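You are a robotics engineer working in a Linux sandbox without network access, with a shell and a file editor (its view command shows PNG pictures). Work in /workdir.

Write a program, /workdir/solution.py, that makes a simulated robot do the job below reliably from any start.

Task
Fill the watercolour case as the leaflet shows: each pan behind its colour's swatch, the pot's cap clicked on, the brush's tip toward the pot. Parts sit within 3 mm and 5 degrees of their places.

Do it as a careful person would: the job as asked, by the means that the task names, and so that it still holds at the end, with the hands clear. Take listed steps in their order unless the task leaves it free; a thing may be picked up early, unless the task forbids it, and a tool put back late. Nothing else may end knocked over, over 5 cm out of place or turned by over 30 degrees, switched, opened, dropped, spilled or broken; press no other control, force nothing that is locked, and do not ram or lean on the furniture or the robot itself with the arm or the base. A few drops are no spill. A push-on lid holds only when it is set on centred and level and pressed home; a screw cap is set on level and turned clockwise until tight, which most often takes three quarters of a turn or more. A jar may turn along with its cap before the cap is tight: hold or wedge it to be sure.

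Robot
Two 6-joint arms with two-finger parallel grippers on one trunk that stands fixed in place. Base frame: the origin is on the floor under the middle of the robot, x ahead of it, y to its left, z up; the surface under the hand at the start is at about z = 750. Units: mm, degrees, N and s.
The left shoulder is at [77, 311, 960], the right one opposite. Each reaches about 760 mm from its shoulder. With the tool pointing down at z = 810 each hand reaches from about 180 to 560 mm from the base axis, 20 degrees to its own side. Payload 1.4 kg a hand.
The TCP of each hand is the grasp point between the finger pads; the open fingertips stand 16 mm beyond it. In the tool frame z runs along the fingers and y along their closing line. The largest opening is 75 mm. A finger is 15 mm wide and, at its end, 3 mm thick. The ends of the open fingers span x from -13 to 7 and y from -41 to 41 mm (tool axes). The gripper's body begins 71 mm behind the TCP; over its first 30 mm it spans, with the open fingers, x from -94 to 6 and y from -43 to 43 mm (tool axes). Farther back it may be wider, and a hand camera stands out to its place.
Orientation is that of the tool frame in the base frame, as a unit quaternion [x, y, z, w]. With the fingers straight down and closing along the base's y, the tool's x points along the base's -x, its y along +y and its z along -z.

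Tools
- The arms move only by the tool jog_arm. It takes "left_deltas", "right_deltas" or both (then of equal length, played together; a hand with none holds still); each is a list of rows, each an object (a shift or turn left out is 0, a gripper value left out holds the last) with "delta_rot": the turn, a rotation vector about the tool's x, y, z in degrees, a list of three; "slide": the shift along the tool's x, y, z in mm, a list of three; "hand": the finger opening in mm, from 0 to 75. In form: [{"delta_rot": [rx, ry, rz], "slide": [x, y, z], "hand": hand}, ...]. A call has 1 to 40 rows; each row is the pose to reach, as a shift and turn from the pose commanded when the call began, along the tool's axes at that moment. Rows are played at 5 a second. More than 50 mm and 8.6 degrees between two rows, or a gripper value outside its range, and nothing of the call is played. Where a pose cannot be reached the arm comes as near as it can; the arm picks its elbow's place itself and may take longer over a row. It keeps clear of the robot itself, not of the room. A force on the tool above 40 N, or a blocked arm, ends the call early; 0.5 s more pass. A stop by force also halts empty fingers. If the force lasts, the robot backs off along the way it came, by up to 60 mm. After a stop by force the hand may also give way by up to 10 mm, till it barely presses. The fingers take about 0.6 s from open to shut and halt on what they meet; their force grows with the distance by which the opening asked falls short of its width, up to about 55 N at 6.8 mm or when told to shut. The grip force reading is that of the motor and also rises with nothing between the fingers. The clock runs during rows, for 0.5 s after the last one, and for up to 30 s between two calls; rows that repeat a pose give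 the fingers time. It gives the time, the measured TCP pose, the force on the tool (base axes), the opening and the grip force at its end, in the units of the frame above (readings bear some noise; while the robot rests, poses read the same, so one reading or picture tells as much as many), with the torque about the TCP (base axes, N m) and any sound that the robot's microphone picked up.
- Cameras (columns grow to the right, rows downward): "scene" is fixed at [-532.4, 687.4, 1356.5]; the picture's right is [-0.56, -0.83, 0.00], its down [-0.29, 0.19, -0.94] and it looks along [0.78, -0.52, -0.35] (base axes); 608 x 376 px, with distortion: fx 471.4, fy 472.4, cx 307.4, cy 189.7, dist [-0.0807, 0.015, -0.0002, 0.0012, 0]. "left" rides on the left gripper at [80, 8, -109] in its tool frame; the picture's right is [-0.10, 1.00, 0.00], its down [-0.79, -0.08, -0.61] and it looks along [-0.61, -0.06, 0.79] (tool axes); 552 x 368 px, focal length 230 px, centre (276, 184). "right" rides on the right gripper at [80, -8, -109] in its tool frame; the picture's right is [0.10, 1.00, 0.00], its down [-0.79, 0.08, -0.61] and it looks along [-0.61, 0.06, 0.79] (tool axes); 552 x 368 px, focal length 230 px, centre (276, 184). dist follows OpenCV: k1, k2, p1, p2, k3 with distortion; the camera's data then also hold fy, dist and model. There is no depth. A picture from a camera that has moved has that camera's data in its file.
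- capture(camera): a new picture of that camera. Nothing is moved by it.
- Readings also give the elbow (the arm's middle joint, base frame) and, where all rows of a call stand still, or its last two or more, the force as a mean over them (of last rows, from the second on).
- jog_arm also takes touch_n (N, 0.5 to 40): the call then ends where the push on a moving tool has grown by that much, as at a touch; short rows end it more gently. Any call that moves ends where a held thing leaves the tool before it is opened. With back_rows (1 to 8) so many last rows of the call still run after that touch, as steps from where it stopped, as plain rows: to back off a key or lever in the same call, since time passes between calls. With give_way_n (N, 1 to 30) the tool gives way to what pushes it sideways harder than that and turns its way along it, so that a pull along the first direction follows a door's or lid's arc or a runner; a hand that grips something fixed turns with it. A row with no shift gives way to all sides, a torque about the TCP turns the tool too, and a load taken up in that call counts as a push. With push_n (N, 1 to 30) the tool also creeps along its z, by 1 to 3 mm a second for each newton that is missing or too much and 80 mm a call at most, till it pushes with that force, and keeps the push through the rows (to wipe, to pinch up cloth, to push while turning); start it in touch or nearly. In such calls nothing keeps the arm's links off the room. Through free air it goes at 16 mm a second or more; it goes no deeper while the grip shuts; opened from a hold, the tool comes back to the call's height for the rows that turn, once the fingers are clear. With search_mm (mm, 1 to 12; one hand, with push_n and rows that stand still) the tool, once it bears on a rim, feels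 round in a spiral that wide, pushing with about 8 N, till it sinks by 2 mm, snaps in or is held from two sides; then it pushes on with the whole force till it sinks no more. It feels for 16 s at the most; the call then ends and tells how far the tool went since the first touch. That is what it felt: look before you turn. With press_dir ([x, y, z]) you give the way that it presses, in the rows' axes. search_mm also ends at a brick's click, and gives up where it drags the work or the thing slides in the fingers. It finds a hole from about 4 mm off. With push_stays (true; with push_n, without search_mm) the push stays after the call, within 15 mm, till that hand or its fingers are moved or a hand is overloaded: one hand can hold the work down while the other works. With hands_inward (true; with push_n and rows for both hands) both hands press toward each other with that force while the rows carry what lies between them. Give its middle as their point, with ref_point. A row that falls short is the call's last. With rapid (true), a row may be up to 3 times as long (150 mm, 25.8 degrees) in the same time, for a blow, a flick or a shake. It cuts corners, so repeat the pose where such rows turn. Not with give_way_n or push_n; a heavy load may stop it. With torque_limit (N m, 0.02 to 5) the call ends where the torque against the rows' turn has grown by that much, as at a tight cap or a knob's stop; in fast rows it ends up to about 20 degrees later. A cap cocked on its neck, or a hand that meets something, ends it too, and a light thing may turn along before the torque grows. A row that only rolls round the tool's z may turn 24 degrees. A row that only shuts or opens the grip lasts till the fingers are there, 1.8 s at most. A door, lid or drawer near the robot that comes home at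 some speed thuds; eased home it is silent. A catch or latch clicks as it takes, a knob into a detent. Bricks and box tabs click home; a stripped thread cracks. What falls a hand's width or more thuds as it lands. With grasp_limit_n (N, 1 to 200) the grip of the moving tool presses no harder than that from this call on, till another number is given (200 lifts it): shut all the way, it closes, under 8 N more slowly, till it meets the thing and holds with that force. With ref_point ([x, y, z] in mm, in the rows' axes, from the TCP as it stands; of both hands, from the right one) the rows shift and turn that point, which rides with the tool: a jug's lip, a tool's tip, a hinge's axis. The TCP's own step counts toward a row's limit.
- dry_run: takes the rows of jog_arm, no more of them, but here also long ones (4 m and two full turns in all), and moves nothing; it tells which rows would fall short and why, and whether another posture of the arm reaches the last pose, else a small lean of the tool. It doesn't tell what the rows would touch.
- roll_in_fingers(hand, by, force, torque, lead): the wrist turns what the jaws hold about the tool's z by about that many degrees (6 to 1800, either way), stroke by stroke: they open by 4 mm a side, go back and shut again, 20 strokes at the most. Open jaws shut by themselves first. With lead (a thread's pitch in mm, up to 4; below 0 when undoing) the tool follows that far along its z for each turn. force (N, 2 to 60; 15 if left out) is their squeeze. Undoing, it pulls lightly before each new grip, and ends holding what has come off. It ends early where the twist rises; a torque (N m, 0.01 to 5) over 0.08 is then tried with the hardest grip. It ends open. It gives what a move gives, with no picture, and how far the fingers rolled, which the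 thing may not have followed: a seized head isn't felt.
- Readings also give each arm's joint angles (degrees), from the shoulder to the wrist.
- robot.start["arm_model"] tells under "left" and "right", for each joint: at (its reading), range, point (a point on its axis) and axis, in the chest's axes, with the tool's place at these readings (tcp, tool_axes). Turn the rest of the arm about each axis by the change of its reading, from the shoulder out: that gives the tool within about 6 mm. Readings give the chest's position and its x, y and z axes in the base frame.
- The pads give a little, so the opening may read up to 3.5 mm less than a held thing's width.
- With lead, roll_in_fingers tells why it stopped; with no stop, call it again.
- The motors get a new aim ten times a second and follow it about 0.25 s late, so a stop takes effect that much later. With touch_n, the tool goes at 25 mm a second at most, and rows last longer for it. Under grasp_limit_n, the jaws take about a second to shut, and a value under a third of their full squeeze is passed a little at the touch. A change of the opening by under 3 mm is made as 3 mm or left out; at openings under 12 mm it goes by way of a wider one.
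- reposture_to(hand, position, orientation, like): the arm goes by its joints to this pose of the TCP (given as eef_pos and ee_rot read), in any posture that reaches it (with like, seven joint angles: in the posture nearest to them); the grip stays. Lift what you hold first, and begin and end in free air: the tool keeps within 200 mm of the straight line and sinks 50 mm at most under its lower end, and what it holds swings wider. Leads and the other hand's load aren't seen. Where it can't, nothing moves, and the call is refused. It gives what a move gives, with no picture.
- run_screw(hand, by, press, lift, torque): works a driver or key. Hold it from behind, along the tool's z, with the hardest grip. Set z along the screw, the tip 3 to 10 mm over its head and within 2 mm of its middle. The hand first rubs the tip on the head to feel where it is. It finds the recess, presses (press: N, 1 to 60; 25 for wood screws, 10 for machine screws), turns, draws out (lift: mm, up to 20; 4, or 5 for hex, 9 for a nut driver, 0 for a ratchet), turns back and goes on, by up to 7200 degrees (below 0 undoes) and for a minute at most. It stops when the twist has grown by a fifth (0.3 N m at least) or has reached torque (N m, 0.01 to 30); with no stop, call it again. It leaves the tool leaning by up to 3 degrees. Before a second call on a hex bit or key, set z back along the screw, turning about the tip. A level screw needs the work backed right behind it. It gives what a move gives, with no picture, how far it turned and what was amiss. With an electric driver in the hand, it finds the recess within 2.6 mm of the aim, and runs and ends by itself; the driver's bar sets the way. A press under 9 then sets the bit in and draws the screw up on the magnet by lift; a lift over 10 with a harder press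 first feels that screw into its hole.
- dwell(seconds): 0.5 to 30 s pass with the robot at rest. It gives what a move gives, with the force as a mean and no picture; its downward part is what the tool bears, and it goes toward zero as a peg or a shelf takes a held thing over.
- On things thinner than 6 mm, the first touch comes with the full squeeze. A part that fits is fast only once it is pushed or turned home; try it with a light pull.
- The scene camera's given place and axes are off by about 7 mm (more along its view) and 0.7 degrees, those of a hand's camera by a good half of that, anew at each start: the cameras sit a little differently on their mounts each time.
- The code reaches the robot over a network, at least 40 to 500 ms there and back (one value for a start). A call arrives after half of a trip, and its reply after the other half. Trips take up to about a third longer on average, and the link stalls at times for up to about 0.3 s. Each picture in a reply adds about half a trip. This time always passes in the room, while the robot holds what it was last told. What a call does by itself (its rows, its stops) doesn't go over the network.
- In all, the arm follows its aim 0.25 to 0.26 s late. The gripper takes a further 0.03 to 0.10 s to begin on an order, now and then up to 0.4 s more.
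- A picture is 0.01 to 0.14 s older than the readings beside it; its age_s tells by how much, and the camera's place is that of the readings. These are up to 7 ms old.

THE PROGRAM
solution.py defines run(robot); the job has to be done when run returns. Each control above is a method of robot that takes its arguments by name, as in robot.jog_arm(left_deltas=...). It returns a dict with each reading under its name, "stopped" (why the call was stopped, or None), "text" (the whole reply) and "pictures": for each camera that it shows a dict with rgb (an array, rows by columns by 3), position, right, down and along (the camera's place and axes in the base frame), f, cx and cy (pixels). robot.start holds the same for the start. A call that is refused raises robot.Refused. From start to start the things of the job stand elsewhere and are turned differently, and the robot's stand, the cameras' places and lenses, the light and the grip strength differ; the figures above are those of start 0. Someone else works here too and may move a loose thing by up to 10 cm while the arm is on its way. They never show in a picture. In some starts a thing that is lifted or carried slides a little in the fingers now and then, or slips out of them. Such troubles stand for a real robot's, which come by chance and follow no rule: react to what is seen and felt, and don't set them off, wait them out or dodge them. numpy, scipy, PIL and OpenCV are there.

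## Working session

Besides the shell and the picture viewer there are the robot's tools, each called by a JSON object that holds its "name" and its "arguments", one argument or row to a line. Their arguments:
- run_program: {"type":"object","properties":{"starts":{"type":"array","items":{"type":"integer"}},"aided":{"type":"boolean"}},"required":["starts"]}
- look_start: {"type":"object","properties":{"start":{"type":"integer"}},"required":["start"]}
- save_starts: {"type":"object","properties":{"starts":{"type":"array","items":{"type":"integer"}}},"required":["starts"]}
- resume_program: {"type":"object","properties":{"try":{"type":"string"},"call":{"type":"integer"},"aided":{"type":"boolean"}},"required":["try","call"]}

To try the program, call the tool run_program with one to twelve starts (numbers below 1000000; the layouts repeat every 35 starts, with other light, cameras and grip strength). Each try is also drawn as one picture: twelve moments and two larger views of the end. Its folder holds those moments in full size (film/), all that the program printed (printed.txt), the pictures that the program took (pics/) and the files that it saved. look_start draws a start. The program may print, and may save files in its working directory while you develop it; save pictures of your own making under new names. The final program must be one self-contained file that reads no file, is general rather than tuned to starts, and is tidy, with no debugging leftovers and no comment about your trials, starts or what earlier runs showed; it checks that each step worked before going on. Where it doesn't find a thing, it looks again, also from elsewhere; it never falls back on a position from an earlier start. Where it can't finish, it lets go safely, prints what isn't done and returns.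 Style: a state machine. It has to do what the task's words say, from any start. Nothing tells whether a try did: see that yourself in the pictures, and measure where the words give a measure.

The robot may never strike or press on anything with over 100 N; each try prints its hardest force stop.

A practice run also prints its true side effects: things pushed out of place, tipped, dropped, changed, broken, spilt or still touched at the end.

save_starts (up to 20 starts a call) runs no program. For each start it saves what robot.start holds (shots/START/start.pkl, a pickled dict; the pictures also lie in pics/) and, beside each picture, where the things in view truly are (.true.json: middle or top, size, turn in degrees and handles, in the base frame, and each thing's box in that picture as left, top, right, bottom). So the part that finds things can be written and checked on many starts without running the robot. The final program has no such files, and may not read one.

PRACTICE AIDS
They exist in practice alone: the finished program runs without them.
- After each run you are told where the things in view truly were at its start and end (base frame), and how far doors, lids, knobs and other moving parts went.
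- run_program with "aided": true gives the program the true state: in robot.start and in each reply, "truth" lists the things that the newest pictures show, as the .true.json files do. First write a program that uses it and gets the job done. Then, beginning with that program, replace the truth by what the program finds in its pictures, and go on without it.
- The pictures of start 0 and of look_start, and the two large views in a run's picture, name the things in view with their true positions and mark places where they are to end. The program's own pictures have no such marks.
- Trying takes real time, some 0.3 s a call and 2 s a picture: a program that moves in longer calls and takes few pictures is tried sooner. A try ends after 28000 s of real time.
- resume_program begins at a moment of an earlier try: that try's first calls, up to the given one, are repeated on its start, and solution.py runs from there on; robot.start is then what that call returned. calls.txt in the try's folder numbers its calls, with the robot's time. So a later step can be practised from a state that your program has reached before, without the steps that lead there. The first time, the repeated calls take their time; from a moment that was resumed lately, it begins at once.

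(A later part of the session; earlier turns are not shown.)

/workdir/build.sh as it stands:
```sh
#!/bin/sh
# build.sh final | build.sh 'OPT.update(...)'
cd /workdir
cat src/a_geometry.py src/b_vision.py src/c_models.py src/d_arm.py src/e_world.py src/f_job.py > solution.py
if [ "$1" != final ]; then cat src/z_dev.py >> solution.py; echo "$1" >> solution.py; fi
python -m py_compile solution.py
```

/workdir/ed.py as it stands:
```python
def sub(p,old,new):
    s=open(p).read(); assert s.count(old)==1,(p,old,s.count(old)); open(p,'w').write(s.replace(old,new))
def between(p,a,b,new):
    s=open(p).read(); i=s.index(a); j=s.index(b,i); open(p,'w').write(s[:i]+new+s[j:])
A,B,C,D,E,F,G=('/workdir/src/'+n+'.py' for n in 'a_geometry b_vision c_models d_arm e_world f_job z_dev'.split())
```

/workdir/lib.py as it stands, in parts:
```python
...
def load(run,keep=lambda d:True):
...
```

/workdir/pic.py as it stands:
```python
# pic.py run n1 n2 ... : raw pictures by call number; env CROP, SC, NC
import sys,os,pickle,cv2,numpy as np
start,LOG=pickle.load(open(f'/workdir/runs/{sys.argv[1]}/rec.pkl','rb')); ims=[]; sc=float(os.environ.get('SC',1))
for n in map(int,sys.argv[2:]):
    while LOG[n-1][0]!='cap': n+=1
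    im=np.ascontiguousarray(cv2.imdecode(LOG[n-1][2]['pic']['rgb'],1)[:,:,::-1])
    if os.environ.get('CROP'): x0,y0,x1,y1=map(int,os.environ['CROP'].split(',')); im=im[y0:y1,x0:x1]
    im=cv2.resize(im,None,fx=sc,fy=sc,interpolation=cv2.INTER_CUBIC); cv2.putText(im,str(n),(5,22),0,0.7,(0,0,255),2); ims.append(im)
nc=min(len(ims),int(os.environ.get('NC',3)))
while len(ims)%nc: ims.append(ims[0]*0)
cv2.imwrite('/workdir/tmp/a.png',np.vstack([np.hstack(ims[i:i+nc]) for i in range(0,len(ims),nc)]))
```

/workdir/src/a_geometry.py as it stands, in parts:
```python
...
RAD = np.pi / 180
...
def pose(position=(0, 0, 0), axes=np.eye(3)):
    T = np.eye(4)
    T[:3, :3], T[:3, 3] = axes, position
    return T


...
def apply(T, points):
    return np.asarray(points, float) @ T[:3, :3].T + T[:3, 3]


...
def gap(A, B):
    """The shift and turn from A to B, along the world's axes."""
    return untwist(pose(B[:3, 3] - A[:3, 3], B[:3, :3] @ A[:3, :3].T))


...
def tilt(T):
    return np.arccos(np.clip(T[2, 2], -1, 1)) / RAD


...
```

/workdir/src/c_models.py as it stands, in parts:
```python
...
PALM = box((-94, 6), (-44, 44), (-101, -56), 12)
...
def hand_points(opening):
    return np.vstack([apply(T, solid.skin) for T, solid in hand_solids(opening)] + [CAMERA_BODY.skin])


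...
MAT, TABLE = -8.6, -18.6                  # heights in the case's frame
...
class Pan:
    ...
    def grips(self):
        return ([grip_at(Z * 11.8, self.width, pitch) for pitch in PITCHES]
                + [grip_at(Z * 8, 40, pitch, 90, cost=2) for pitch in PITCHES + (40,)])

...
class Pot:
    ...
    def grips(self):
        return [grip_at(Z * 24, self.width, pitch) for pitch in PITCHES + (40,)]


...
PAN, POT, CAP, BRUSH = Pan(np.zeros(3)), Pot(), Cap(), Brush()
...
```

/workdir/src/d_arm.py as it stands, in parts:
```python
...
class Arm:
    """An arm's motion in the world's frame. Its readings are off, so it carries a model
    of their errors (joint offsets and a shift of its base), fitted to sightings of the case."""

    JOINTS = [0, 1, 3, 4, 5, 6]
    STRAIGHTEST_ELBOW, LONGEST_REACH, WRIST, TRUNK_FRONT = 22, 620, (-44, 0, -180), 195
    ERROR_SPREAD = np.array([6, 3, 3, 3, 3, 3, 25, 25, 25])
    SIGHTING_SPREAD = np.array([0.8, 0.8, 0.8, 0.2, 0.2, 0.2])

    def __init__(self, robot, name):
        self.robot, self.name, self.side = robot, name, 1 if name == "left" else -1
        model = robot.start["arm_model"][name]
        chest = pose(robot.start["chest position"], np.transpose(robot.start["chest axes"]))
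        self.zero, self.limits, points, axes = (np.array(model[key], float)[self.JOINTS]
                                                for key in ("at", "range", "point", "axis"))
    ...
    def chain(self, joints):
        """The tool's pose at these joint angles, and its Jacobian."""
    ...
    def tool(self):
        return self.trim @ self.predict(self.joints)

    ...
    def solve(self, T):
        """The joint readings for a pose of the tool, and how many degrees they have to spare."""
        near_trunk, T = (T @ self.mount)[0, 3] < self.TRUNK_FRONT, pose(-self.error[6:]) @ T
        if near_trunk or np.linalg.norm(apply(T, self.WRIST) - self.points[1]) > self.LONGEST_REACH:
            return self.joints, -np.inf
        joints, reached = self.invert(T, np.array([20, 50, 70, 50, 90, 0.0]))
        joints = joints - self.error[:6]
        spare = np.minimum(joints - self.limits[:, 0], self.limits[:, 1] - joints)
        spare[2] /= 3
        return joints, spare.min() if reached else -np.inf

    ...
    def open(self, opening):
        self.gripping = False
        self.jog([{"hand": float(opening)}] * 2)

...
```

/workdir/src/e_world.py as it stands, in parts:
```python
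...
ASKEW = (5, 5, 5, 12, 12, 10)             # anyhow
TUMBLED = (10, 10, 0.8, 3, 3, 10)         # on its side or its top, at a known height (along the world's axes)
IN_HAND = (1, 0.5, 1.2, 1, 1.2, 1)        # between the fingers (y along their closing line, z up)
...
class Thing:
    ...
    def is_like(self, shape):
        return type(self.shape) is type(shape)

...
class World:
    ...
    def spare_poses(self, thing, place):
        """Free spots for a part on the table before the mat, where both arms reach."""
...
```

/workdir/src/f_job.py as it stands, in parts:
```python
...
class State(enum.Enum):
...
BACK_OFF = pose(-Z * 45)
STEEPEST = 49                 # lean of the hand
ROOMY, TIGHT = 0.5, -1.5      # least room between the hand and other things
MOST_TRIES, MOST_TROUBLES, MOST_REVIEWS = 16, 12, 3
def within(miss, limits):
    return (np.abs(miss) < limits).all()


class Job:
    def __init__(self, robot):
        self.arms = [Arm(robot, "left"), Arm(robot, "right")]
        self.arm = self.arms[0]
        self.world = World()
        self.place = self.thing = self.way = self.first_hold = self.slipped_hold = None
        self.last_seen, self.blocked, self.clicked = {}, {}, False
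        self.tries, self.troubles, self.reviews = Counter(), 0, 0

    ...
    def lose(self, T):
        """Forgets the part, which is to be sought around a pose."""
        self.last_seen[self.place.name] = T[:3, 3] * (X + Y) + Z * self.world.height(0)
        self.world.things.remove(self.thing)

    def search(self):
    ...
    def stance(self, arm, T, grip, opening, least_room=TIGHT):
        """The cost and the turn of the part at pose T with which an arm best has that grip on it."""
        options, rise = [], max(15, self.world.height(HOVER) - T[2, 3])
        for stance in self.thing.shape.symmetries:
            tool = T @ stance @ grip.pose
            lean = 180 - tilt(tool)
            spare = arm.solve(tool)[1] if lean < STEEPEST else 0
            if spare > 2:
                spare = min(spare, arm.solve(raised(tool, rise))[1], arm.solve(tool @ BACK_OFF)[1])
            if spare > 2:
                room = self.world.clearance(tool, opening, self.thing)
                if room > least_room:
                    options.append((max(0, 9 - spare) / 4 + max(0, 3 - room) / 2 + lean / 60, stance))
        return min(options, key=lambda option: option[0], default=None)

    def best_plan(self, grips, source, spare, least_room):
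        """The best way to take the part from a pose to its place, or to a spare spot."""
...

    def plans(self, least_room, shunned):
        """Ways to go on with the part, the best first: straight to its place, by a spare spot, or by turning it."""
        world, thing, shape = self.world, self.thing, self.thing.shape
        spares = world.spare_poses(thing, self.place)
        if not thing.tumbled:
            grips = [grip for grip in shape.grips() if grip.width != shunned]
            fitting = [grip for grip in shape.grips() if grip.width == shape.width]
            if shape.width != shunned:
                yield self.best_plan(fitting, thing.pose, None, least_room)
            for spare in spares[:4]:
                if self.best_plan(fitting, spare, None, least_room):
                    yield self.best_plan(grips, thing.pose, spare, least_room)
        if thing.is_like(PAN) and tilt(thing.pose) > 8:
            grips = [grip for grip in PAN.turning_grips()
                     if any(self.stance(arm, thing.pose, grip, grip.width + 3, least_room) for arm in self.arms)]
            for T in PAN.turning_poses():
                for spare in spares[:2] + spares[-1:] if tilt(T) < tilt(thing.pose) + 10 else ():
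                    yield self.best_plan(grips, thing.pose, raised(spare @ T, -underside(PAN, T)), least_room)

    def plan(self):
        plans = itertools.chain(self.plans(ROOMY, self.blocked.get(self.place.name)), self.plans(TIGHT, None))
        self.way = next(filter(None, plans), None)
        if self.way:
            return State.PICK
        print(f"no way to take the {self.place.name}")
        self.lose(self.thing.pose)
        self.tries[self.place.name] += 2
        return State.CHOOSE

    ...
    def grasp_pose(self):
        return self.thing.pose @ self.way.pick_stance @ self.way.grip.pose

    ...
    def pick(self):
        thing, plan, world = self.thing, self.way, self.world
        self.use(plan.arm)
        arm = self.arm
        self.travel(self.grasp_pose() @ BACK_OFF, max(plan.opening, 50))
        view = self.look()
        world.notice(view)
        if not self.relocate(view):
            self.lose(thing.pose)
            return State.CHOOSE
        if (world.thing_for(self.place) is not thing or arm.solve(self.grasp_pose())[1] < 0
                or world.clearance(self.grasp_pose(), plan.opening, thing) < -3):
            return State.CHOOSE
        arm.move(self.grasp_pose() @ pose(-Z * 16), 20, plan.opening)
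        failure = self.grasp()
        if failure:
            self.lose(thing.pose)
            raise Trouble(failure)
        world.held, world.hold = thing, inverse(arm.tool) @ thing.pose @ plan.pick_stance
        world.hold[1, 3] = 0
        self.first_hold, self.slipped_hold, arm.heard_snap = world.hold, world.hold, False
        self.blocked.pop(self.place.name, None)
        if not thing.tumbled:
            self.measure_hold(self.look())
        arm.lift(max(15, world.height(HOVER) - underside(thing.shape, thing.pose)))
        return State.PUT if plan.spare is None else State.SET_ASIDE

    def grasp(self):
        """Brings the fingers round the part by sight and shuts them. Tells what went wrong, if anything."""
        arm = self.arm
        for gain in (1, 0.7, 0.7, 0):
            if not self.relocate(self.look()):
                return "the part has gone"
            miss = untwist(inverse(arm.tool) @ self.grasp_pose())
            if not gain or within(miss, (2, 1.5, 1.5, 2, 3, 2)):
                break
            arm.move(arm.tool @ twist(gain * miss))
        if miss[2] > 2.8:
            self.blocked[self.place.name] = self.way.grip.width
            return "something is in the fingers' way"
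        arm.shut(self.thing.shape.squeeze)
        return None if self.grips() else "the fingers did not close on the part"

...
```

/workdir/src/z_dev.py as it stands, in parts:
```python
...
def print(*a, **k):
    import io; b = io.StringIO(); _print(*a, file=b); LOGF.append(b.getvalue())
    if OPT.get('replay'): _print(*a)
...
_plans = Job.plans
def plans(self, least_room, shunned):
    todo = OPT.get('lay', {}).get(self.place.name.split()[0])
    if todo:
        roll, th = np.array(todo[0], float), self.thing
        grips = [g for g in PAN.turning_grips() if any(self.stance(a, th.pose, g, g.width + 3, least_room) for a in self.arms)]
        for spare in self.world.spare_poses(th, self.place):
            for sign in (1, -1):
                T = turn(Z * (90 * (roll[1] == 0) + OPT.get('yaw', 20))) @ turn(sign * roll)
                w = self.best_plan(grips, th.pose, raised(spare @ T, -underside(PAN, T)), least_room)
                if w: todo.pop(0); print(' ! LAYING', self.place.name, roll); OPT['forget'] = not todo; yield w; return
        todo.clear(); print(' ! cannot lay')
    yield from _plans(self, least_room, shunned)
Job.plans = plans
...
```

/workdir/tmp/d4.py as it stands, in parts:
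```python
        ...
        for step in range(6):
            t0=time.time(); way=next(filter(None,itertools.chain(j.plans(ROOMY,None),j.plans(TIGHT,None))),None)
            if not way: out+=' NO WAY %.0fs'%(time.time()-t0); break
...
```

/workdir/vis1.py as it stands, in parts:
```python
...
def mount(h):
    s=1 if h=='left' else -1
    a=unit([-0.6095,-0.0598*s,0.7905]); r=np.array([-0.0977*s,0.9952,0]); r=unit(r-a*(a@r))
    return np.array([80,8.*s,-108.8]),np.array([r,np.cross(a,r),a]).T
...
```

{"name": "run_program", "arguments": {
  "starts": [84,85],
  "aided": true
}}

```text
start 84: the program ran to its end; ended at 1155 s after 599 calls; force stops 1, the hardest at 41 N; side effects: none; picture: runs/018_start84/film.png
truly, at the start (base frame, mm): yellow paint pan middle [520.0, -295.0, 769.0], turned -93.0 degrees; beige paint pan middle [428.0, 166.0, 769.0], turned -130.0 degrees; orange paint pan middle [440.0, -429.0, 769.0], turned -87.0 degrees; red paint pan middle [520.0, 229.0, 769.0], turned -83.0 degrees; pink paint pan middle [440.0, 95.0, 769.0], turned -100.0 degrees; purple paint pan middle [520.0, -362.0, 769.0], turned -82.0 degrees; blue paint pan middle [530.0, 148.0, 769.0], turned -34.0 degrees; teal paint pan middle [520.0, -429.0, 769.0], turned -92.0 degrees; green paint pan middle [440.0, -295.0, 769.0], turned -88.0 degrees; brown paint pan middle [520.0, 95.0, 769.0], turned -84.0 degrees; grey paint pan middle [440.0, -362.0, 769.0], turned -98.0 degrees; black paint pan middle [440.0, 229.0, 769.0], turned -99.0 degrees; water pot middle [616.0, -305.0, 782.0], turned 2.0 degrees; mop brush middle [620.0, 157.0, 778.0], turned 55.0 degrees; pot cap middle [610.0, -400.0, 767.0], turned -90.0 degrees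; watercolour case middle [520.0, -100.0, 775.0], turned -90.0 degrees
truly, at the end (base frame, mm): yellow paint pan middle [544.0, 13.0, 777.0], turned -90.0 degrees; beige paint pan middle [544.0, -19.0, 777.0], turned 90.0 degrees; orange paint pan middle [440.0, -429.0, 769.0], turned -87.0 degrees; red paint pan middle [544.0, -83.0, 777.0], turned -90.0 degrees; pink paint pan middle [544.0, -115.0, 777.0], turned -90.0 degrees; purple paint pan middle [519.0, -362.0, 769.0], turned -81.0 degrees; blue paint pan middle [474.0, 13.0, 777.0], turned -90.0 degrees; teal paint pan middle [520.0, -429.0, 769.0], turned -92.0 degrees; green paint pan middle [440.0, -295.0, 769.0], turned -88.0 degrees; brown paint pan middle [520.0, 95.0, 769.0], turned -84.0 degrees; grey paint pan middle [440.0, -362.0, 769.0], turned -98.0 degrees; black paint pan middle [474.0, -147.0, 777.0], turned 90.0 degrees; water pot middle [616.0, -305.0, 782.0], turned 2.0 degrees; mop brush middle [620.0, 157.0, 778.0], turned 22.0 degrees; pot cap middle [610.0, -400.0, 767.0], turned -90.0 degrees; blue t-shirt middle [392.0, 691.0, 760.0], its own corners (two of the hem, then the upper outer ends) [[192.0, 842.0, 752.0], [215.0, 530.0, 752.0], [505.0, 479.0, 754.0], [489.0, 864.0, 751.0]], the middle of its top edge [500.0, 691.0, 752.0], 56% lying open
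Not done: orange pan, purple pan, teal pan, green pan, brown pan, grey pan, water pot, pot cap, brush
calls 599 pics 205 cpu 80 troubles 0

start 85: the program ran to its end; ended at 1355 s after 744 calls; force stops 1, the hardest at 43 N; side effects: none; picture: runs/018_start85/film.png
truly, at the start (base frame, mm): yellow paint pan middle [520.0, -295.0, 769.0], turned -93.0 degrees; beige paint pan middle [428.0, 169.0, 769.0], turned -59.0 degrees; orange paint pan middle [440.0, -429.0, 769.0], turned -87.0 degrees; red paint pan middle [524.0, 247.0, 769.0], turned 153.0 degrees; pink paint pan middle [440.0, 95.0, 769.0], turned -100.0 degrees; purple paint pan middle [520.0, -362.0, 769.0], turned -82.0 degrees; blue paint pan middle [520.0, 162.0, 769.0], turned -94.0 degrees; teal paint pan middle [501.0, -436.0, 769.0], turned -169.0 degrees; green paint pan middle [431.0, -302.0, 769.0], turned 90.0 degrees; brown paint pan middle [520.0, 95.0, 769.0], turned -84.0 degrees; grey paint pan middle [425.0, -371.0, 769.0], turned 171.0 degrees; black paint pan middle [440.0, 229.0, 769.0], turned -99.0 degrees; water pot middle [610.0, -315.0, 782.0], turned -90.0 degrees; mop brush middle [620.0, 157.0, 778.0], turned 53.0 degrees; pot cap middle [610.0, -400.0, 767.0], turned -90.0 degrees; blue t-shirt middle [392.0, 691.0, 760.0], its own corners (two of the hem, then the upper outer ends) [[192.0, 842.0, 752.0], [215.0, 530.0, 752.0], [505.0, 479.0, 754.0], [489.0, 864.0, 751.0]], the middle of its top edge [500.0, 691.0, 752.0], 56% lying open
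truly, at the end (base frame, mm): yellow paint pan middle [333.0, -68.0, 763.0], turned -168.0 degrees; beige paint pan middle [544.0, -19.0, 777.0], turned -90.0 degrees; orange paint pan middle [440.0, -429.0, 769.0], turned -87.0 degrees; red paint pan middle [544.0, -83.0, 777.0], turned 90.0 degrees; pink paint pan middle [544.0, -115.0, 777.0], turned -90.0 degrees; purple paint pan middle [493.0, -348.0, 769.0], turned -82.0 degrees; blue paint pan middle [474.0, 12.0, 777.0], turned -90.0 degrees; teal paint pan middle [501.0, -436.0, 769.0], turned -169.0 degrees; green paint pan middle [431.0, -302.0, 769.0], turned 90.0 degrees; brown paint pan middle [520.0, 95.0, 769.0], turned -84.0 degrees; grey paint pan middle [425.0, -371.0, 769.0], turned 171.0 degrees; black paint pan middle [344.0, 0.0, 763.0], turned -169.0 degrees; water pot middle [610.0, -315.0, 782.0], turned -90.0 degrees; mop brush middle [620.0, 157.0, 778.0], turned 33.0 degrees; pot cap middle [610.0, -400.0, 767.0], turned -90.0 degrees; blue t-shirt middle [392.0, 691.0, 760.0], its own corners (two of the hem, then the upper outer ends) [[192.0, 842.0, 752.0], [215.0, 530.0, 752.0], [505.0, 479.0, 754.0], [489.0, 864.0, 751.0]], the middle of its top edge [500.0, 691.0, 752.0], 56% lying open
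Not done: yellow pan, orange pan, purple pan, teal pan, green pan, brown pan, grey pan, black pan, water pot, pot cap, brush
calls 744 pics 270 cpu 114 troubles 0
```

```bash
cd /workdir && for s in 84 85; do echo "### $s"; grep -n "^ ! \|^== PLAN\|^[a-z_]*: \|FAILED\|^no way" runs/018_start$s/log.txt | sed 's/; the commanded pose.*//; s/ pan//; s/cost [0-9.]* //; s/ cpu.*//; s/== PLAN//; s/ open [0-9]*//' | cut -c1-135 | head -64; done
```

```text
### 84
34: ! LAYING yellow [66.  0.  0.]
35: yellow right pitch 32 SPARE t0>66 w40
46: ! searched yellow [-159 108 -4 -67 -76 75] true ([352.0, 6.0, 763.0], 8.0, 90) err[0.5 0.4 0.9] TILT90
47: yellow left pitch 56 SPARE t91>30 w40
52: ! #68 t=123.6 ["left hand out of reach, approached as far as the arm can: row 1 (row 1: the arm would meet the robot's body; short 
54: ! #70 t=124.6 ["left hand out of reach, approached as far as the arm can: row 1 (row 1: the arm would meet the robot's body; short 
56:pick: something is in the fingers' way
61: ! searched yellow [-158 108 -5 -68 -77 73] true ([352.0, 6.0, 763.0], 8.0, 90) err[0.7 0.5 0.4] TILT90
62: yellow left pitch 56 SPARE t93>30 w40
66: ! #86 t=168.8 ["left hand out of reach, approached as far as the arm can: row 2 (row 2: the arm would meet the robot's body; short 
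68: ! #88 t=169.8 ["left hand out of reach, approached as far as the arm can: row 1 (row 1: the arm would meet the robot's body; short 
70: ! #90 t=170.8 ["left hand out of reach, approached as far as the arm can: row 1 (row 1: the arm would meet the robot's body; short 
72:pick: something is in the fingers' way
77: ! searched yellow [-159 108 -4 75 -63 -63] true ([352.0, 6.0, 763.0], 8.0, 90) err[0.4 0.5 1.1] TILT90
78: yellow left pitch 56 SPARE t91>30 w40
84: ! #110 t=217.8 ['stopped in row 3 (left hand): the force on the tool passed its limit at 41 N (the readings are from after the stop
85:pick: stopped in row 3 (left hand): the force on the tool passed its limit at 41 N (the readings are from after the stop)
87: yellow left pitch 64 SPARE t97>30 w40
95: ! searched yellow [-152 113 -19 0 0 90] true ([367.0, 13.0, 759.0], -180.0, 0) err[0.5 -0.1 0.0]
96: yellow left pitch 24 
113: ! LAYING beige [66.  0.  0.]
114: beige left pitch 24 SPARE t0>66 w40
126: ! searched beige [-160 109 -5 -66 -76 74] true ([350.0, 8.0, 763.0], 8.0, 90) err[0.7 0.3 0.2] TILT90
127: beige left pitch 56 SPARE t91>30 w40
134:pick: something is in the fingers' way
139: ! searched beige [-161 110 -5 -65 -75 75] true ([350.0, 8.0, 763.0], 8.0, 90) err[0.5 0.2 0.7] TILT90
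140: beige left pitch 56 SPARE t90>30 w40
148: ! searched beige [-154 110 -19 0 0 87] true ([366.0, 10.0, 759.0], 176.0, 0) err[-0.3 0.3 0.0]
149: beige right pitch 24 
161: ! LAYING red [66.  0.  0.]
162: red left pitch 32 SPARE t0>66 w40
169: ! LAYING red [140.   0.   0.]
170: red left pitch 104 SPARE t90>140 w40
180: ! searched red [-164 109 -2 -115 -138 -2] true ([356.0, 9.0, 759.0], 10.0, 180) err[0.4 0.2 -1.1] TILT180
181: red left pitch 152 SPARE t179>105 w40
187: red left pitch 88 SPARE t90>42 w40
195: ! searched red [-159 112 -19 0 0 86] true ([361.0, 12.0, 759.0], -4.0, 0) err[0.5 -0.3 0.0]
196: red right pitch 18 
209: ! LAYING pink [ 0. 75.  0.]
210: pink left pitch 32 SPARE t0>75 w27
220: ! searched pink [-158 110 1 5 -91 5] true ([352.0, 8.0, 770.0], 98.0, 90) err[1.0 0.5 -0.3] TILT90
221: pink left pitch 48 SPARE t91>35 w27
229: ! searched pink [-154 111 -19 0 0 172] true ([366.0, 11.0, 759.0], -98.0, 0) err[0.2 0.2 0.0]
230: pink right pitch 12 
246: ! LAYING blue [66.  0.  0.]
247: blue left pitch 24 SPARE t0>66 w40
254: ! LAYING blue [140.   0.   0.]
255: blue left pitch 104 SPARE t90>140 w40
265: ! searched blue [-169 108 0 135 -116 5] true ([357.0, 11.0, 790.0], 13.0, 140) 
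266: blue left pitch 144 SPARE t176>105 w40
269: blue left pitch 152 SPARE t173>105 w40
277: blue left pitch 88 SPARE t90>42 w40
285: ! searched blue [-158 111 -19 0 0 87] true ([362.0, 10.0, 759.0], 176.0, 0) err[-0.1 0.7 0.0]
286: blue left pitch 12 
300: ! LAYING black [66.  0.  0.]
301: black left pitch 32 SPARE t0>66 w40
311: ! searched black [-161 109 -4 -65 -75 75] true ([350.0, 7.0, 763.0], 8.0, 90) err[0.1 0.3 1.4] TILT90
312: black left pitch 56 SPARE t90>30 w40
322: ! searched black [-150 109 -19 0 0 91] true ([370.0, 9.0, 759.0], -179.0, 0) err[-0.2 0.5 0.0]
323: black right pitch 6 
### 85
34: ! LAYING yellow [66.  0.  0.]
35: yellow right pitch 40 SPARE t0>66 w40
67: ! searched yellow None true ([333.0, -68.0, 763.0], -168.0, 90) None
71: ! searched yellow [-178 34 -4 -63 -80 77] true ([333.0, -68.0, 763.0], -168.0, 90) err[0.1 0.0 0.9] TILT90
72: yellow left pitch 56 SPARE t92>30 w40
74: ! #117 t=254.5 ["left hand out of reach, approached as far as the arm can: row 2 (row 2: the arm would meet the robot's body; short
77: ! #121 t=256.9 ["left hand out of reach, approached as far as the arm can: row 1 (row 1: the arm would meet the robot's body; short
79: ! #123 t=257.8 ["left hand out of reach, approached as far as the arm can: row 1 (row 1: the arm would meet the robot's body; short
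81: ! #125 t=258.7 ["left hand out of reach, approached as far as the arm can: row 1 (row 1: the arm would meet the robot's body; short
83:pick: something is in the fingers' way
88: ! searched yellow [-177 34 -5 -66 -83 74] true ([333.0, -68.0, 763.0], -168.0, 90) err[1.2 0.6 0.2] TILT90
89: yellow left pitch 56 SPARE t96>30 w40
91: ! #136 t=289.4 ["left hand out of reach, approached as far as the arm can: row 2 (row 2: the arm would meet the robot's body; short
93: ! #138 t=290.6 ["left hand out of reach, approached as far as the arm can: row 2 (row 2: the arm would meet the robot's body; short
95: ! #140 t=291.5 ["left hand out of reach, approached as far as the arm can: row 1 (row 1: the arm would meet the robot's body; short
97: ! #142 t=292.4 ["left hand out of reach, approached as far as the arm can: row 1 (row 1: the arm would meet the robot's body; short
99: ! #144 t=293.3 ["left hand out of reach, approached as far as the arm can: row 1 (row 1: the arm would meet the robot's body; short
101:pick: something is in the fingers' way
106: ! searched yellow [-178 34 -5 -65 -80 76] true ([333.0, -68.0, 763.0], -168.0, 90) err[0.0 0.0 0.7] TILT90
107: yellow left pitch 56 SPARE t92>30 w40
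109: ! #155 t=326.9 ["left hand out of reach, approached as far as the arm can: row 2 (row 2: the arm would meet the robot's body; shor
112: ! #159 t=329.4 ["left hand out of reach, approached as far as the arm can: row 1 (row 1: the arm would meet the robot's body; shor
114: ! #161 t=330.3 ["left hand out of reach, approached as far as the arm can: row 1 (row 1: the arm would meet the robot's body; shor
116: ! #163 t=331.2 ["left hand out of reach, approached as far as the arm can: row 1 (row 1: the arm would meet the robot's body; shor
118:pick: something is in the fingers' way
123: ! searched yellow [-178 34 -4 -64 -80 77] true ([333.0, -68.0, 763.0], -168.0, 90) err[0.1 -0.1 0.9] TILT90
124: yellow left pitch 56 SPARE t92>30 w40
126: ! #174 t=363.8 ["left hand out of reach, approached as far as the arm can: row 2 (row 2: the arm would meet the robot's body; shor
128: ! #176 t=365.0 ["left hand out of reach, approached as far as the arm can: row 2 (row 2: the arm would meet the robot's body; shor
130: ! #178 t=365.9 ["left hand out of reach, approached as far as the arm can: row 1 (row 1: the arm would meet the robot's body; shor
132: ! #180 t=366.7 ["left hand out of reach, approached as far as the arm can: row 1 (row 1: the arm would meet the robot's body; shor
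134: ! #182 t=367.6 ["left hand out of reach, approached as far as the arm can: row 1 (row 1: the arm would meet the robot's body; shor
136:pick: something is in the fingers' way
141: ! searched yellow [-178 34 -4 -64 -80 76] true ([333.0, -68.0, 763.0], -168.0, 90) err[0.0 -0.1 0.9] TILT90
142: yellow left pitch 56 SPARE t92>30 w40
144: ! #193 t=397.7 ["left hand out of reach, approached as far as the arm can: row 2 (row 2: the arm would meet the robot's body; shor
146: ! #195 t=398.9 ["left hand out of reach, approached as far as the arm can: row 2 (row 2: the arm would meet the robot's body; shor
148: ! #197 t=399.8 ["left hand out of reach, approached as far as the arm can: row 1 (row 1: the arm would meet the robot's body; shor
150: ! #199 t=400.7 ["left hand out of reach, approached as far as the arm can: row 1 (row 1: the arm would meet the robot's body; shor
152: ! #201 t=401.6 ["left hand out of reach, approached as far as the arm can: row 1 (row 1: the arm would meet the robot's body; shor
154:pick: something is in the fingers' way
159: ! searched yellow [-178 34 -5 -65 -82 77] true ([333.0, -68.0, 763.0], -168.0, 90) err[0.6 0.1 0.3] TILT90
160: ! LAYING beige [66.  0.  0.]
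161: beige left pitch 48 SPARE t0>66 w40
171: ! searched beige [-137 108 -4 -65 -78 77] true ([374.0, 6.0, 763.0], 11.0, 90) err[-0.3 0.7 1.2] TILT90
172: beige left pitch 56 SPARE t91>30 w40
177: ! #237 t=471.6 ['stopped in row 2 (left hand): the force on the tool passed its limit at 43 N (the readings are from after the sto
178:pick: stopped in row 2 (left hand): the force on the tool passed its limit at 43 N (the readings are from after the stop)
180: beige left pitch 64 SPARE t100>30 w40
189: ! searched beige [-161 106 -2 129 -125 2] true ([359.0, 5.0, 759.0], 2.0, 180) err[0.3 0.6 -1.3] TILT180
190: beige left pitch 144 SPARE t178>105 w40
198: ! #273 t=532.2 ["left hand out of reach, approached as far as the arm can: row 4 (row 4: the arm would meet the robot's body; shor
199: beige right pitch 64 SPARE t90>30 w40
209: ! searched beige [-170 102 -19 0 0 90] true ([350.0, 1.0, 759.0], 0.0, 0) err[0.2 1.0 0.0]
210: beige right pitch 24 
224: ! LAYING red [66.  0.  0.]
225: red left pitch 48 SPARE t0>66 w40
234: ! LAYING red [140.   0.   0.]
235: red left pitch 128 SPARE t90>140 w40
245: ! searched red [-157 106 -2 -138 112 -5] true ([367.0, 3.0, 794.0], 12.0, 142) 
246: red left pitch 144 SPARE t176>105 w40
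252: ! #377 t=706.8 ["left hand out of reach, approached as far as the arm can: row 5 (row 5: the arm would meet the robot's body; shor
253: red right pitch 64 SPARE t90>30 w40
260: ! #394 t=733.5 ['stopped in row 7 (right hand): the held thing left the tool
```

```bash
cd /workdir && sed -n 78,86p runs/018_start84/log.txt | cut -c1-200; sed -n 127,134p runs/018_start84/log.txt | cut -c1-200; sed -n 172,178p runs/018_start85/log.txt | cut -c1-200; sed -n 253,262p runs/018_start85/log.txt | cut -c1-200; cat > tmp/d7.py <<'EOF'
exec(open('/workdir/lib.py').read())
import re
for run,ns in (('018_start84',(68,110,)),('018_start85',(117,237,273,377))):
    start,LOG=pickle.load(open(f'/workdir/runs/{run}/rec.pkl','rb')); VS=pickle.load(open(f'/workdir/runs/{run}/views.pkl','rb'))
    for n in ns:
        o=LOG[n-1][2]; T=pose(o['left_eef_pos'],Rotation.from_quat(o['left_ee_rot']).as_matrix()); d=max((d for d in VS if d['n']<n),key=lambda d:d['n'])
        print(run,n,'tcp',T[:3,3],'x',T[:3,0],'z',T[:3,2],'palm',apply(T,PALM.corners)[:,0].min().round(),'J',o['left_joint angles'],'elbow',o['left_elbow'],'F',o['left_force'], 'lowest',apply(d['tool'],hand_points(54))[:,2].min()-d['case'][2,3]-TABLE)
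        print('    ',re.search(r'(left hand out|stopped in).*',o['text']).group(0)[:260])
EOF
OMP_NUM_THREADS=1 python tmp/d7.py;  SC=0.72 python pic.py 018_start84 107 109 111
```

```text
== PLAN yellow pan left cost 1.0 pitch 56 open 54 SPARE t91>30 w40 cpu 0.5
== PICK yellow pan #98 t 193.0
   #103 A5.0 q0.85 s0.18 reloc [-158.2 107.8 -3.4 -61.3] t96 q0.95/0.79 fz-5.5 miss [-2.4 5.4 42.3] err[0.9 0.5 1.2] TILT90
   #105 A0.8 q0.84 s0.18 reloc [-157.5 108.1 -3.0 -60.6] t99 q0.75/0.74 fz-5.5 miss [-0.3 -1.8 17.0] err[1.7 0.8 1.3] TILT90
   #107 A2.7 q0.86 s0.17 reloc [-157.8 108.1 -2.9 -61.7] t98 q0.90/0.80 fz-5.5 miss [-1.0 -1.6 5.3] err[1.4 0.8 1.4] TILT90
   #109 A1.3 q0.86 s0.17 reloc [-157.8 108.5 -3.0 -62.7] t97 q0.98/0.84 fz-5.5 miss [-1.3 -2.4 5.3] err[1.3 1.2 1.4] TILT90
 ! #110 t=217.8 ['stopped in row 3 (left hand): the force on the tool passed its limit at 41 N (the readings are from after the stop); the commanded pose is now the measured one']
pick: stopped in row 3 (left hand): the force on the tool passed its limit at 41 N (the readings are from after the stop); the commanded pose is now the measured one
== RECOVER yellow pan #110 t 217.8
== PLAN beige pan left cost 1.3 pitch 56 open 54 SPARE t91>30 w40 cpu 0.5
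== PICK beige pan #186 t 350.9
   #190 A2.4 q0.86 s0.14 reloc [-159.5 109.8 -4.4 70.9] t96 q0.87/0.80 fz-7.8 miss [-2.0 -0.7 44.3] err[1.7 0.6 0.2] TILT90
   #192 A1.0 q0.87 s0.17 reloc [-158.5 110.1 -3.9 69.4] t99 q0.85/0.74 fz-7.8 miss [0.9 -0.6 15.9] err[2.7 0.8 0.4] TILT90
   #194 A1.7 q0.86 s0.16 reloc [-159.8 109.9 -3.9 69.3] t98 q0.83/0.74 fz-7.8 miss [-1.7 -1.4 4.3] err[1.4 0.6 0.4] TILT90
   #196 A1.7 q0.84 s0.16 reloc [-159.8 110.1 -3.9 68.9] t98 q0.83/0.73 fz-7.8 miss [-2.3 -1.9 5.2] err[1.4 0.8 0.5] TILT90
   #198 A2.1 q0.86 s0.16 reloc [-159.9 110.3 -4.0 68.7] t97 q0.94/0.80 fz-7.8 miss [-2.0 -2.1 4.6] err[1.2 1.0 0.5] TILT90
pick: something is in the fingers' way
== PLAN beige pan left cost 1.9 pitch 56 open 54 SPARE t91>30 w40 cpu 0.5
== PICK beige pan #229 t 456.5
   #232 A3.3 q0.88 s0.20 reloc [-135.8 108.7 -3.2 73.5] t98 q0.75/0.77 fz-8.8 miss [0.5 4.2 43.7] err[1.5 1.0 1.2] TILT90
   #234 A2.1 q0.86 s0.19 reloc [-135.4 108.8 -2.7 71.2] t101 q0.77/0.76 fz-8.8 miss [0.2 -1.5 18.1] err[2.0 1.1 1.2] TILT90
   #236 A2.7 q0.85 s0.19 reloc [-135.9 108.8 -2.7 71.3] t100 q0.94/0.79 fz-8.8 miss [-2.3 -2.7 7.6] err[1.5 1.0 1.3] TILT90
 ! #237 t=471.6 ['stopped in row 2 (left hand): the force on the tool passed its limit at 43 N (the readings are from after the stop); the commanded pose is now the measured one']
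pick: stopped in row 2 (left hand): the force on the tool passed its limit at 43 N (the readings are from after the stop); the commanded pose is now the measured one
== PLAN red pan right cost 1.0 pitch 64 open 54 SPARE t90>30 w40 cpu 0.5
== PICK red pan #380 t 710.9
   #384 none q0.67 s0.09 reloc [-203.8 -37.6 -5.0 72.6] t90 q1.00/0.83 fz-8.5 miss [-2.5 0.7 46.3] err[-3.8 0.1 0.6] TILT90
   #386 none q0.88 s0.10 reloc [-202.7 -36.4 -5.4 74.6] t87 q0.87/0.79 fz-8.5 miss [-0.9 0.4 15.5] err[-2.8 1.3 0.7] TILT90
   #388 none q0.85 s0.08 reloc [-200.6 -36.2 -6.3 77.6] t81 q0.81/0.81 fz-8.5 miss [-1.3 1.0 -2.4] err[-0.7 1.5 0.7] TILT90
   #390 none q0.85 s0.09 reloc [-199.4 -36.2 -6.8 79.8] t77 q0.81/0.79 fz-8.5 miss [-0.3 0.2 -1.1] err[0.4 1.5 0.8] TILT90
   #392 A2.0 q0.87 s0.10 reloc [-196.6 -36.7 -7.1 81.2] t73 q0.81/0.75 fz-8.5 miss [-0.4 0.5 0.2] err[3.0 0.9 1.1] TILT90
 ! #394 t=733.5 ['stopped in row 7 (right hand): the held thing left the tool; the commanded pose is now the measured one']
pick: stopped in row 7 (right hand): the held thing left the tool; the commanded pose is now the measured one
== RECOVER red pan #394 t 733.5
018_start84 68 tcp [338.3   2.  775.5] x [0.73 0.13 0.67] z [ 0.67  0.08 -0.74] palm 196.0 J [67.0, 41.9, 0.0, 120.8, 3.2, 130.4, -109.0] elbow [137.0, 118.9, 1157.2] F [-13.4, 12.2, 29.3] lowest 5.031426229488581
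     left hand out of reach, approached as far as the arm can: row 1 (row 1: the arm would meet the robot's body; short by 6.0 mm and 3.0 degrees)
018_start84 110 tcp [338.9   3.3 775.8] x [0.74 0.13 0.66] z [ 0.65  0.12 -0.75] palm 196.0 J [66.7, 42.3, 0.0, 118.2, 8.5, 129.9, -107.5] elbow [137.8, 119.1, 1155.2] F [-4.9, 5.0, 13.7] lowest 5.691805952286224
     stopped in row 3 (left hand): the force on the tool passed its limit at 41 N (the readings are from after the stop); the commanded pose is now the measured one
018_start85 117 tcp [301.  -75.2 812.5] x [0.81 0.19 0.56] z [ 0.54  0.12 -0.83] palm 160.0 J [74.1, 45.9, 0.0, 92.6, 39.2, 123.7, -93.5] elbow [117.0, 99.1, 1144.1] F [0.3, -2.0, -0.3] lowest 125.83642288319217
     left hand out of reach, approached as far as the arm can: row 2 (row 2: the arm would meet the robot's body; short by 11.0 mm and 2.0 degrees)
018_start85 237 tcp [360.9  -5.2 778.2] x [0.71 0.11 0.69] z [ 0.68  0.12 -0.72] palm 218.0 J [64.6, 44.4, 0.0, 115.1, 6.1, 131.6, -111.7] elbow [148.1, 115.0, 1149.1] F [-4.7, 0.5, 12.5] lowest 3.8438442699307203
     stopped in row 2 (left hand): the force on the tool passed its limit at 43 N (the readings are from after the stop); the commanded pose is now the measured one
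018_start85 273 tcp [ 315.6 -147.3  781.3] x [0.79 0.01 0.62] z [ 0.62  0.01 -0.79] palm 179.0 J [75.2, 57.6, 0.0, 80.9, 30.6, 126.7, -107.9] elbow [121.9, 65.0, 1102.1] F [-1.3, 5.9, 1.8] lowest 33.81071485957566
     left hand out of reach, approached as far as the arm can: row 4 (row 4: the arm would meet the robot's body; short by 3.0 mm and 0.0 degrees)
018_start85 377 tcp [ 315.1 -146.8  781. ] x [0.79 0.01 0.62] z [ 0.62  0.   -0.79] palm 178.0 J [75.3, 57.2, 0.0, 81.8, 29.6, 126.8, -108.0] elbow [122.0, 65.8, 1102.9] F [-0.3, 6.6, 1.7] lowest 34.7260329088733
     left hand out of reach, approached as far as the arm can: row 5 (row 5: the arm would meet the robot's body; short by 7.0 mm and 0.0 degrees)
```

View /workdir/tmp/a.png

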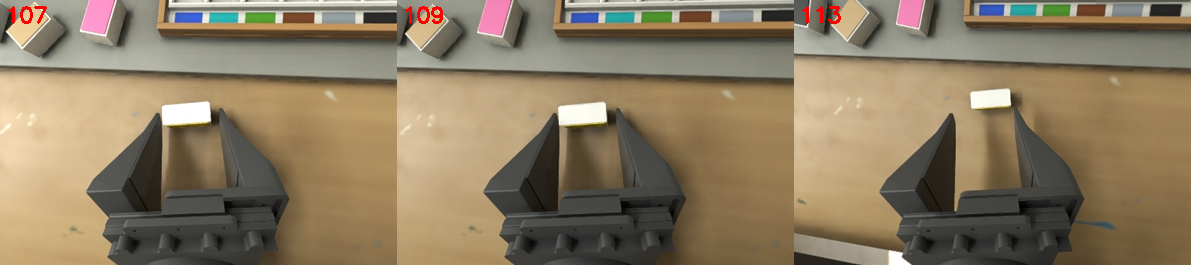

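```bash
cd /workdir && python - <<'EOF'
from ed import *
sub(E,'TUMBLED = (10, 10, 0.8, 3, 3, 10)         #','TUMBLED = (10, 10, 0.6, 0.3, 0.3, 10)     #')
sub(D,'''    STRAIGHTEST_ELBOW, LONGEST_REACH, WRIST, TRUNK_FRONT = 22, 620, (-44, 0, -180), 195
''','''    STRAIGHTEST_ELBOW, LONGEST_REACH, TRUNK_FRONT = 22, 620, 195
    WRIST, HEEL = (-44, 0, -180), (-110, 0, -110)
''')
sub(D,'''        near_trunk, T = (T @ self.mount)[0, 3] < self.TRUNK_FRONT, pose(-self.error[6:]) @ T
''','''        near_trunk = apply(T, [self.mount[:3, 3], self.HEEL])[:, 0].min() < self.TRUNK_FRONT
        T = pose(-self.error[6:]) @ T
''')
sub(F,'''            lean = 180 - tilt(tool)
            spare = arm.solve(tool)[1] if lean < STEEPEST else 0
''','''            lean, heel_down = 180 - tilt(tool), np.arcsin(tool[2, 0]) / RAD
            spare = arm.solve(tool)[1] if lean < MOST_LEAN and heel_down < MOST_HEEL_DOWN else 0
''')
sub(F,'''STEEPEST = 49                 # lean of the hand
''','''MOST_LEAN, MOST_HEEL_DOWN = 49, 31
''')
import pickle
start,LOG=pickle.load(open('runs/018_start85/rec.pkl','rb')); last=None
for n,l in enumerate(LOG,1):
    if l[0]=='cap':
        for t in l[2]['truth'] or []:
            if 'purple' in t['name'] and t['centre']!=last: last=t['centre']; print(n,l[1],last,t['yaw'])
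EOF
grep -n "^==" runs/018_start85/log.txt | sed -n 2,6p; sed -n '263,$p' runs/018_start85/log.txt | grep "^ ! \|^== PLAN\|^[a-z_]*: \|FAILED\|^no way" | sed 's/; the commanded pose.*//; s/ pan//; s/cost [0-9.]* //; s/ cpu.*//; s/== PLAN//; s/ open [0-9]*//' | cut -c1-110 | grep -v "out of reach" | tail -32
(OMP_NUM_THREADS=1 timeout 550 python tmp/d4.py 1 015_start71 014_start17 > tmp/o1.txt 2>&1 &  OMP_NUM_THREADS=1 timeout 550 python tmp/d4.py 2 014_start18 014_start31 > tmp/o2.txt 2>&1; wait); cat tmp/o1.txt tmp/o2.txt | cut -c1-130
```

```text
4 {'camera': 'left'} [520.0, -362.0, 769.0] -82.0
41 {'camera': 'right'} [493.0, -348.0, 769.0] -82.0
35:== PLAN yellow pan right cost 2.8 pitch 40 open 54 SPARE t0>66 w40 cpu 1.8
36:== PICK yellow pan #39 t 66.3
41:== SET_ASIDE yellow pan #48 t 82.7
42:== SEARCH yellow pan #55 t 95.5
68:== SEARCH yellow pan #110 t 231.8
 blue left pitch 48 SPARE t0>66 w40
 ! LAYING blue [140.   0.   0.]
 blue left pitch 128 SPARE t90>140 w40
 ! searched blue [-153 106 -2 -140 110 -5] true ([366.0, 5.0, 759.0], -168.0, 180) err[1.5 0.6 -1.5] TILT180
 blue left pitch 144 SPARE t176>105 w40
 blue right pitch 64 SPARE t90>30 w40
 ! searched blue [-166 104 -19 0 0 92] true ([354.0, 3.0, 759.0], -178.0, 0) err[0.2 1.2 0.0]
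 blue left pitch 12 
 ! LAYING black [66.  0.  0.]
 black left pitch 32 SPARE t0>66 w40
 ! searched black [-166 103 -5 74 -62 -61] true ([344.0, 0.0, 763.0], -169.0, 90) err[1.1 0.8 0.5] TILT90
 black left pitch 56 SPARE t90>30 w40
pick: something is in the fingers' way
 ! searched black [-166 102 -5 74 -61 -61] true ([344.0, 0.0, 763.0], -169.0, 90) err[1.2 0.8 0.3] TILT90
 black left pitch 56 SPARE t90>30 w40
pick: something is in the fingers' way
 ! searched black [-166 102 -4 -64 -78 77] true ([344.0, 0.0, 763.0], -169.0, 90) err[0.8 0.8 1.1] TILT90
 black left pitch 56 SPARE t90>30 w40
pick: something is in the fingers' way
 ! searched black [-166 103 -5 -64 -77 77] true ([344.0, 0.0, 763.0], -169.0, 90) err[1.1 0.8 0.3] TILT90
 black left pitch 56 SPARE t90>30 w40
pick: something is in the fingers' way
 ! searched black [-166 103 -5 -64 -78 77] true ([344.0, 0.0, 763.0], -169.0, 90) err[1.2 0.8 0.6] TILT90
 black left pitch 56 SPARE t90>30 w40
pick: something is in the fingers' way
 ! searched black [-166 103 -5 74 -61 -60] true ([344.0, 0.0, 763.0], -169.0, 90) err[0.8 0.8 1.0] TILT90
 black left pitch 56 SPARE t91>30 w40
pick: something is in the fingers' way
 ! searched black [-166 103 -5 -64 -77 77] true ([344.0, 0.0, 763.0], -169.0, 90) err[1.1 0.8 0.3] TILT90
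 black left pitch 56 SPARE t90>30 w40
pick: something is in the fingers' way
 ! searched black [-166 103 -5 -64 -78 77] true ([344.0, 0.0, 763.0], -169.0, 90) err[0.9 0.8 1.0] TILT90
71 [532. 103. 790.] t 90: [r w40 -38>-38 t90 1s] [l w40 +2>-46 t42 0s] PUT
71 [557.  17. 790.] t 90: [l w40 -30>-30 t90 1s] [l w40 +2>-46 t42 0s] PUT
71 [596.  76. 790.] t 90: [l w40 -38>-38 t90 0s] [l w40 +2>-46 t42 0s] PUT
71 [ 584. -173.  783.] t 90: [r w27 -42>+13 t35 1s] PUT
71 [580. 173. 777.] t 90: [l w40 -22>-22 t90 1s] [l w40 +2>-46 t42 0s] PUT
71 [517. -61. 790.] t 90: [r w40 -14>-14 t90 1s] [l w40 +2>-46 t42 0s] PUT
71 [550. -15. 797.] t 90: [l w27 -42>+13 t35 1s] PUT
17 [498. -25. 782.] t 90: [r w40 +18>-42 t30 1s] PUT
17 [538. -27. 782.] t 90: [r w40 -30>-30 t90 1s] [l w40 +2>-46 t42 0s] PUT
17 [543. 307. 775.] t 90: [l w27 +26>-29 t35 0s] PUT
17 [ 559. -243.  775.] t 90: [r w27 +10>-45 t35 0s] PUT
17 [ 547. -233.  775.] t 90: [r w27 -6>-46 t50 0s] PUT
17 [534. 185. 775.] t 90: [l w27 -6>-46 t50 1s] PUT
17 [578.   1. 777.] t180: [r w27 -44>-44 t180 1s] [r w40 -44>+22 t114 1s] [l w40 +18>-42 t30 0s] PUT
18 [ 432. -393.  777.] t180: [r w40 -44>+22 t114 1s] [r w40 -2>-2 t90 1s] [r w40 -34>+26 t30 0s] PUT
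18 [444. 121. 782.] t 90: [l w40 +2>+2 t90 1s] [l w40 +10>-38 t42 0s] PUT
18 [ 470. -191.  791.] t180: [r w40 -44>+22 t114 1s] [r w40 -2>-2 t90 1s] [r w40 -34>+26 t30 0s] PUT
18 [457.  17. 782.] t 90: [r w40 +18>-42 t30 1s] PUT
18 [ 545. -327.  777.] t180: [r w40 +28>-47 t105 1s] [l w40 +10>-38 t42 0s] PUT
18 [ 496. -357.  777.] t180: [r w40 +28>-47 t105 1s] [l w40 +10>-38 t42 0s] PUT
18 [448.  81. 777.] t180: [l w40 +28>-47 t105 1s] [l w40 +10>-38 t42 0s] PUT
31 [550. 200. 785.] t 90: [l w27 +26>-29 t35 0s] PUT
31 [513.  -8. 799.] t 90: [l w27 -22>-22 t90 1s] [l w27 +10>-45 t35 0s] PUT
31 [ 534. -240.  778.] t 90: [r w40 +18>-42 t30 0s] PUT
31 [405.  42. 774.] t180: [r w40 +28>-47 t105 1s] [l w40 +2>-46 t42 0s] PUT
31 [460. -36. 792.] t 90: [l w40 -42>+18 t30 1s] PUT
31 [492. 222. 785.] t 90: [l w27 -42>+13 t35 0s] PUT
31 [407.  15. 778.] t 90: [r w40 -34>+26 t30 0s] PUT
```

```bash
cd /workdir && python - <<'EOF'
from ed import *
sub(F,'self.last_seen, self.blocked, self.clicked = {}, {}, False','self.last_seen, self.blocked, self.clicked = {}, [], False')
sub(F,'''            spare = arm.solve(tool)[1] if lean < MOST_LEAN and heel_down < MOST_HEEL_DOWN else 0
''','''            if lean > MOST_LEAN or heel_down > MOST_HEEL_DOWN or any(
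                    within(gap(tool, failed), (8, 8, 8, 16, 16, 16)) for failed in self.blocked):
                continue
            spare = arm.solve(tool)[1]
''')
between(F,'    def plans(self','        if thing.is_like(PAN) and tilt(thing.pose) > 8','''    def plans(self, least_room):
        """Ways to go on with the part, the best first: straight to its place, by a spare spot, or by turning it."""
        thing, spares = self.thing, self.world.spare_poses(self.thing, self.place)
        if not thing.tumbled:
            fitting = [grip for grip in thing.shape.grips() if grip.width == thing.shape.width]
            yield self.best_plan(fitting, thing.pose, None, least_room)
            for spare in spares[:4]:
                if self.best_plan(fitting, spare, None, least_room):
                    yield self.best_plan(thing.shape.grips(), thing.pose, spare, least_room)
''')
between(F,'        plans = itertools.chain(','        self.lose(self.thing.pose)\n        self.tries','''        self.way = next((plan for room in (ROOMY, TIGHT) for plan in self.plans(room) if plan), None)
        if self.way:
            return State.PICK
        print(f"no way to take the {self.place.name}")
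        self.blocked.clear()
''')
sub(F,'self.blocked.pop(self.place.name, None)','self.blocked.clear()')
sub(F,'self.blocked[self.place.name] = self.way.grip.width','self.blocked.append(self.grasp_pose())')
sub(G,'def plans(self, least_room, shunned):','def plans(self, least_room):')
sub(G,'_plans(self, least_room, shunned)','_plans(self, least_room)')
sub('tmp/d4.py','j.plans(ROOMY,None),j.plans(TIGHT,None)','j.plans(ROOMY),j.plans(TIGHT)')
EOF
./build.sh 'OPT.update(only=["yellow","beige","red","pink","blue","black"],yaw=-15,lay=dict(yellow=[(66,0,0)],beige=[(66,0,0)],red=[(66,0,0),(140,0,0)],pink=[(0,75,0)],blue=[(66,0,0),(140,0,0)],black=[(66,0,0)]))'
```

```text
(no output)
```

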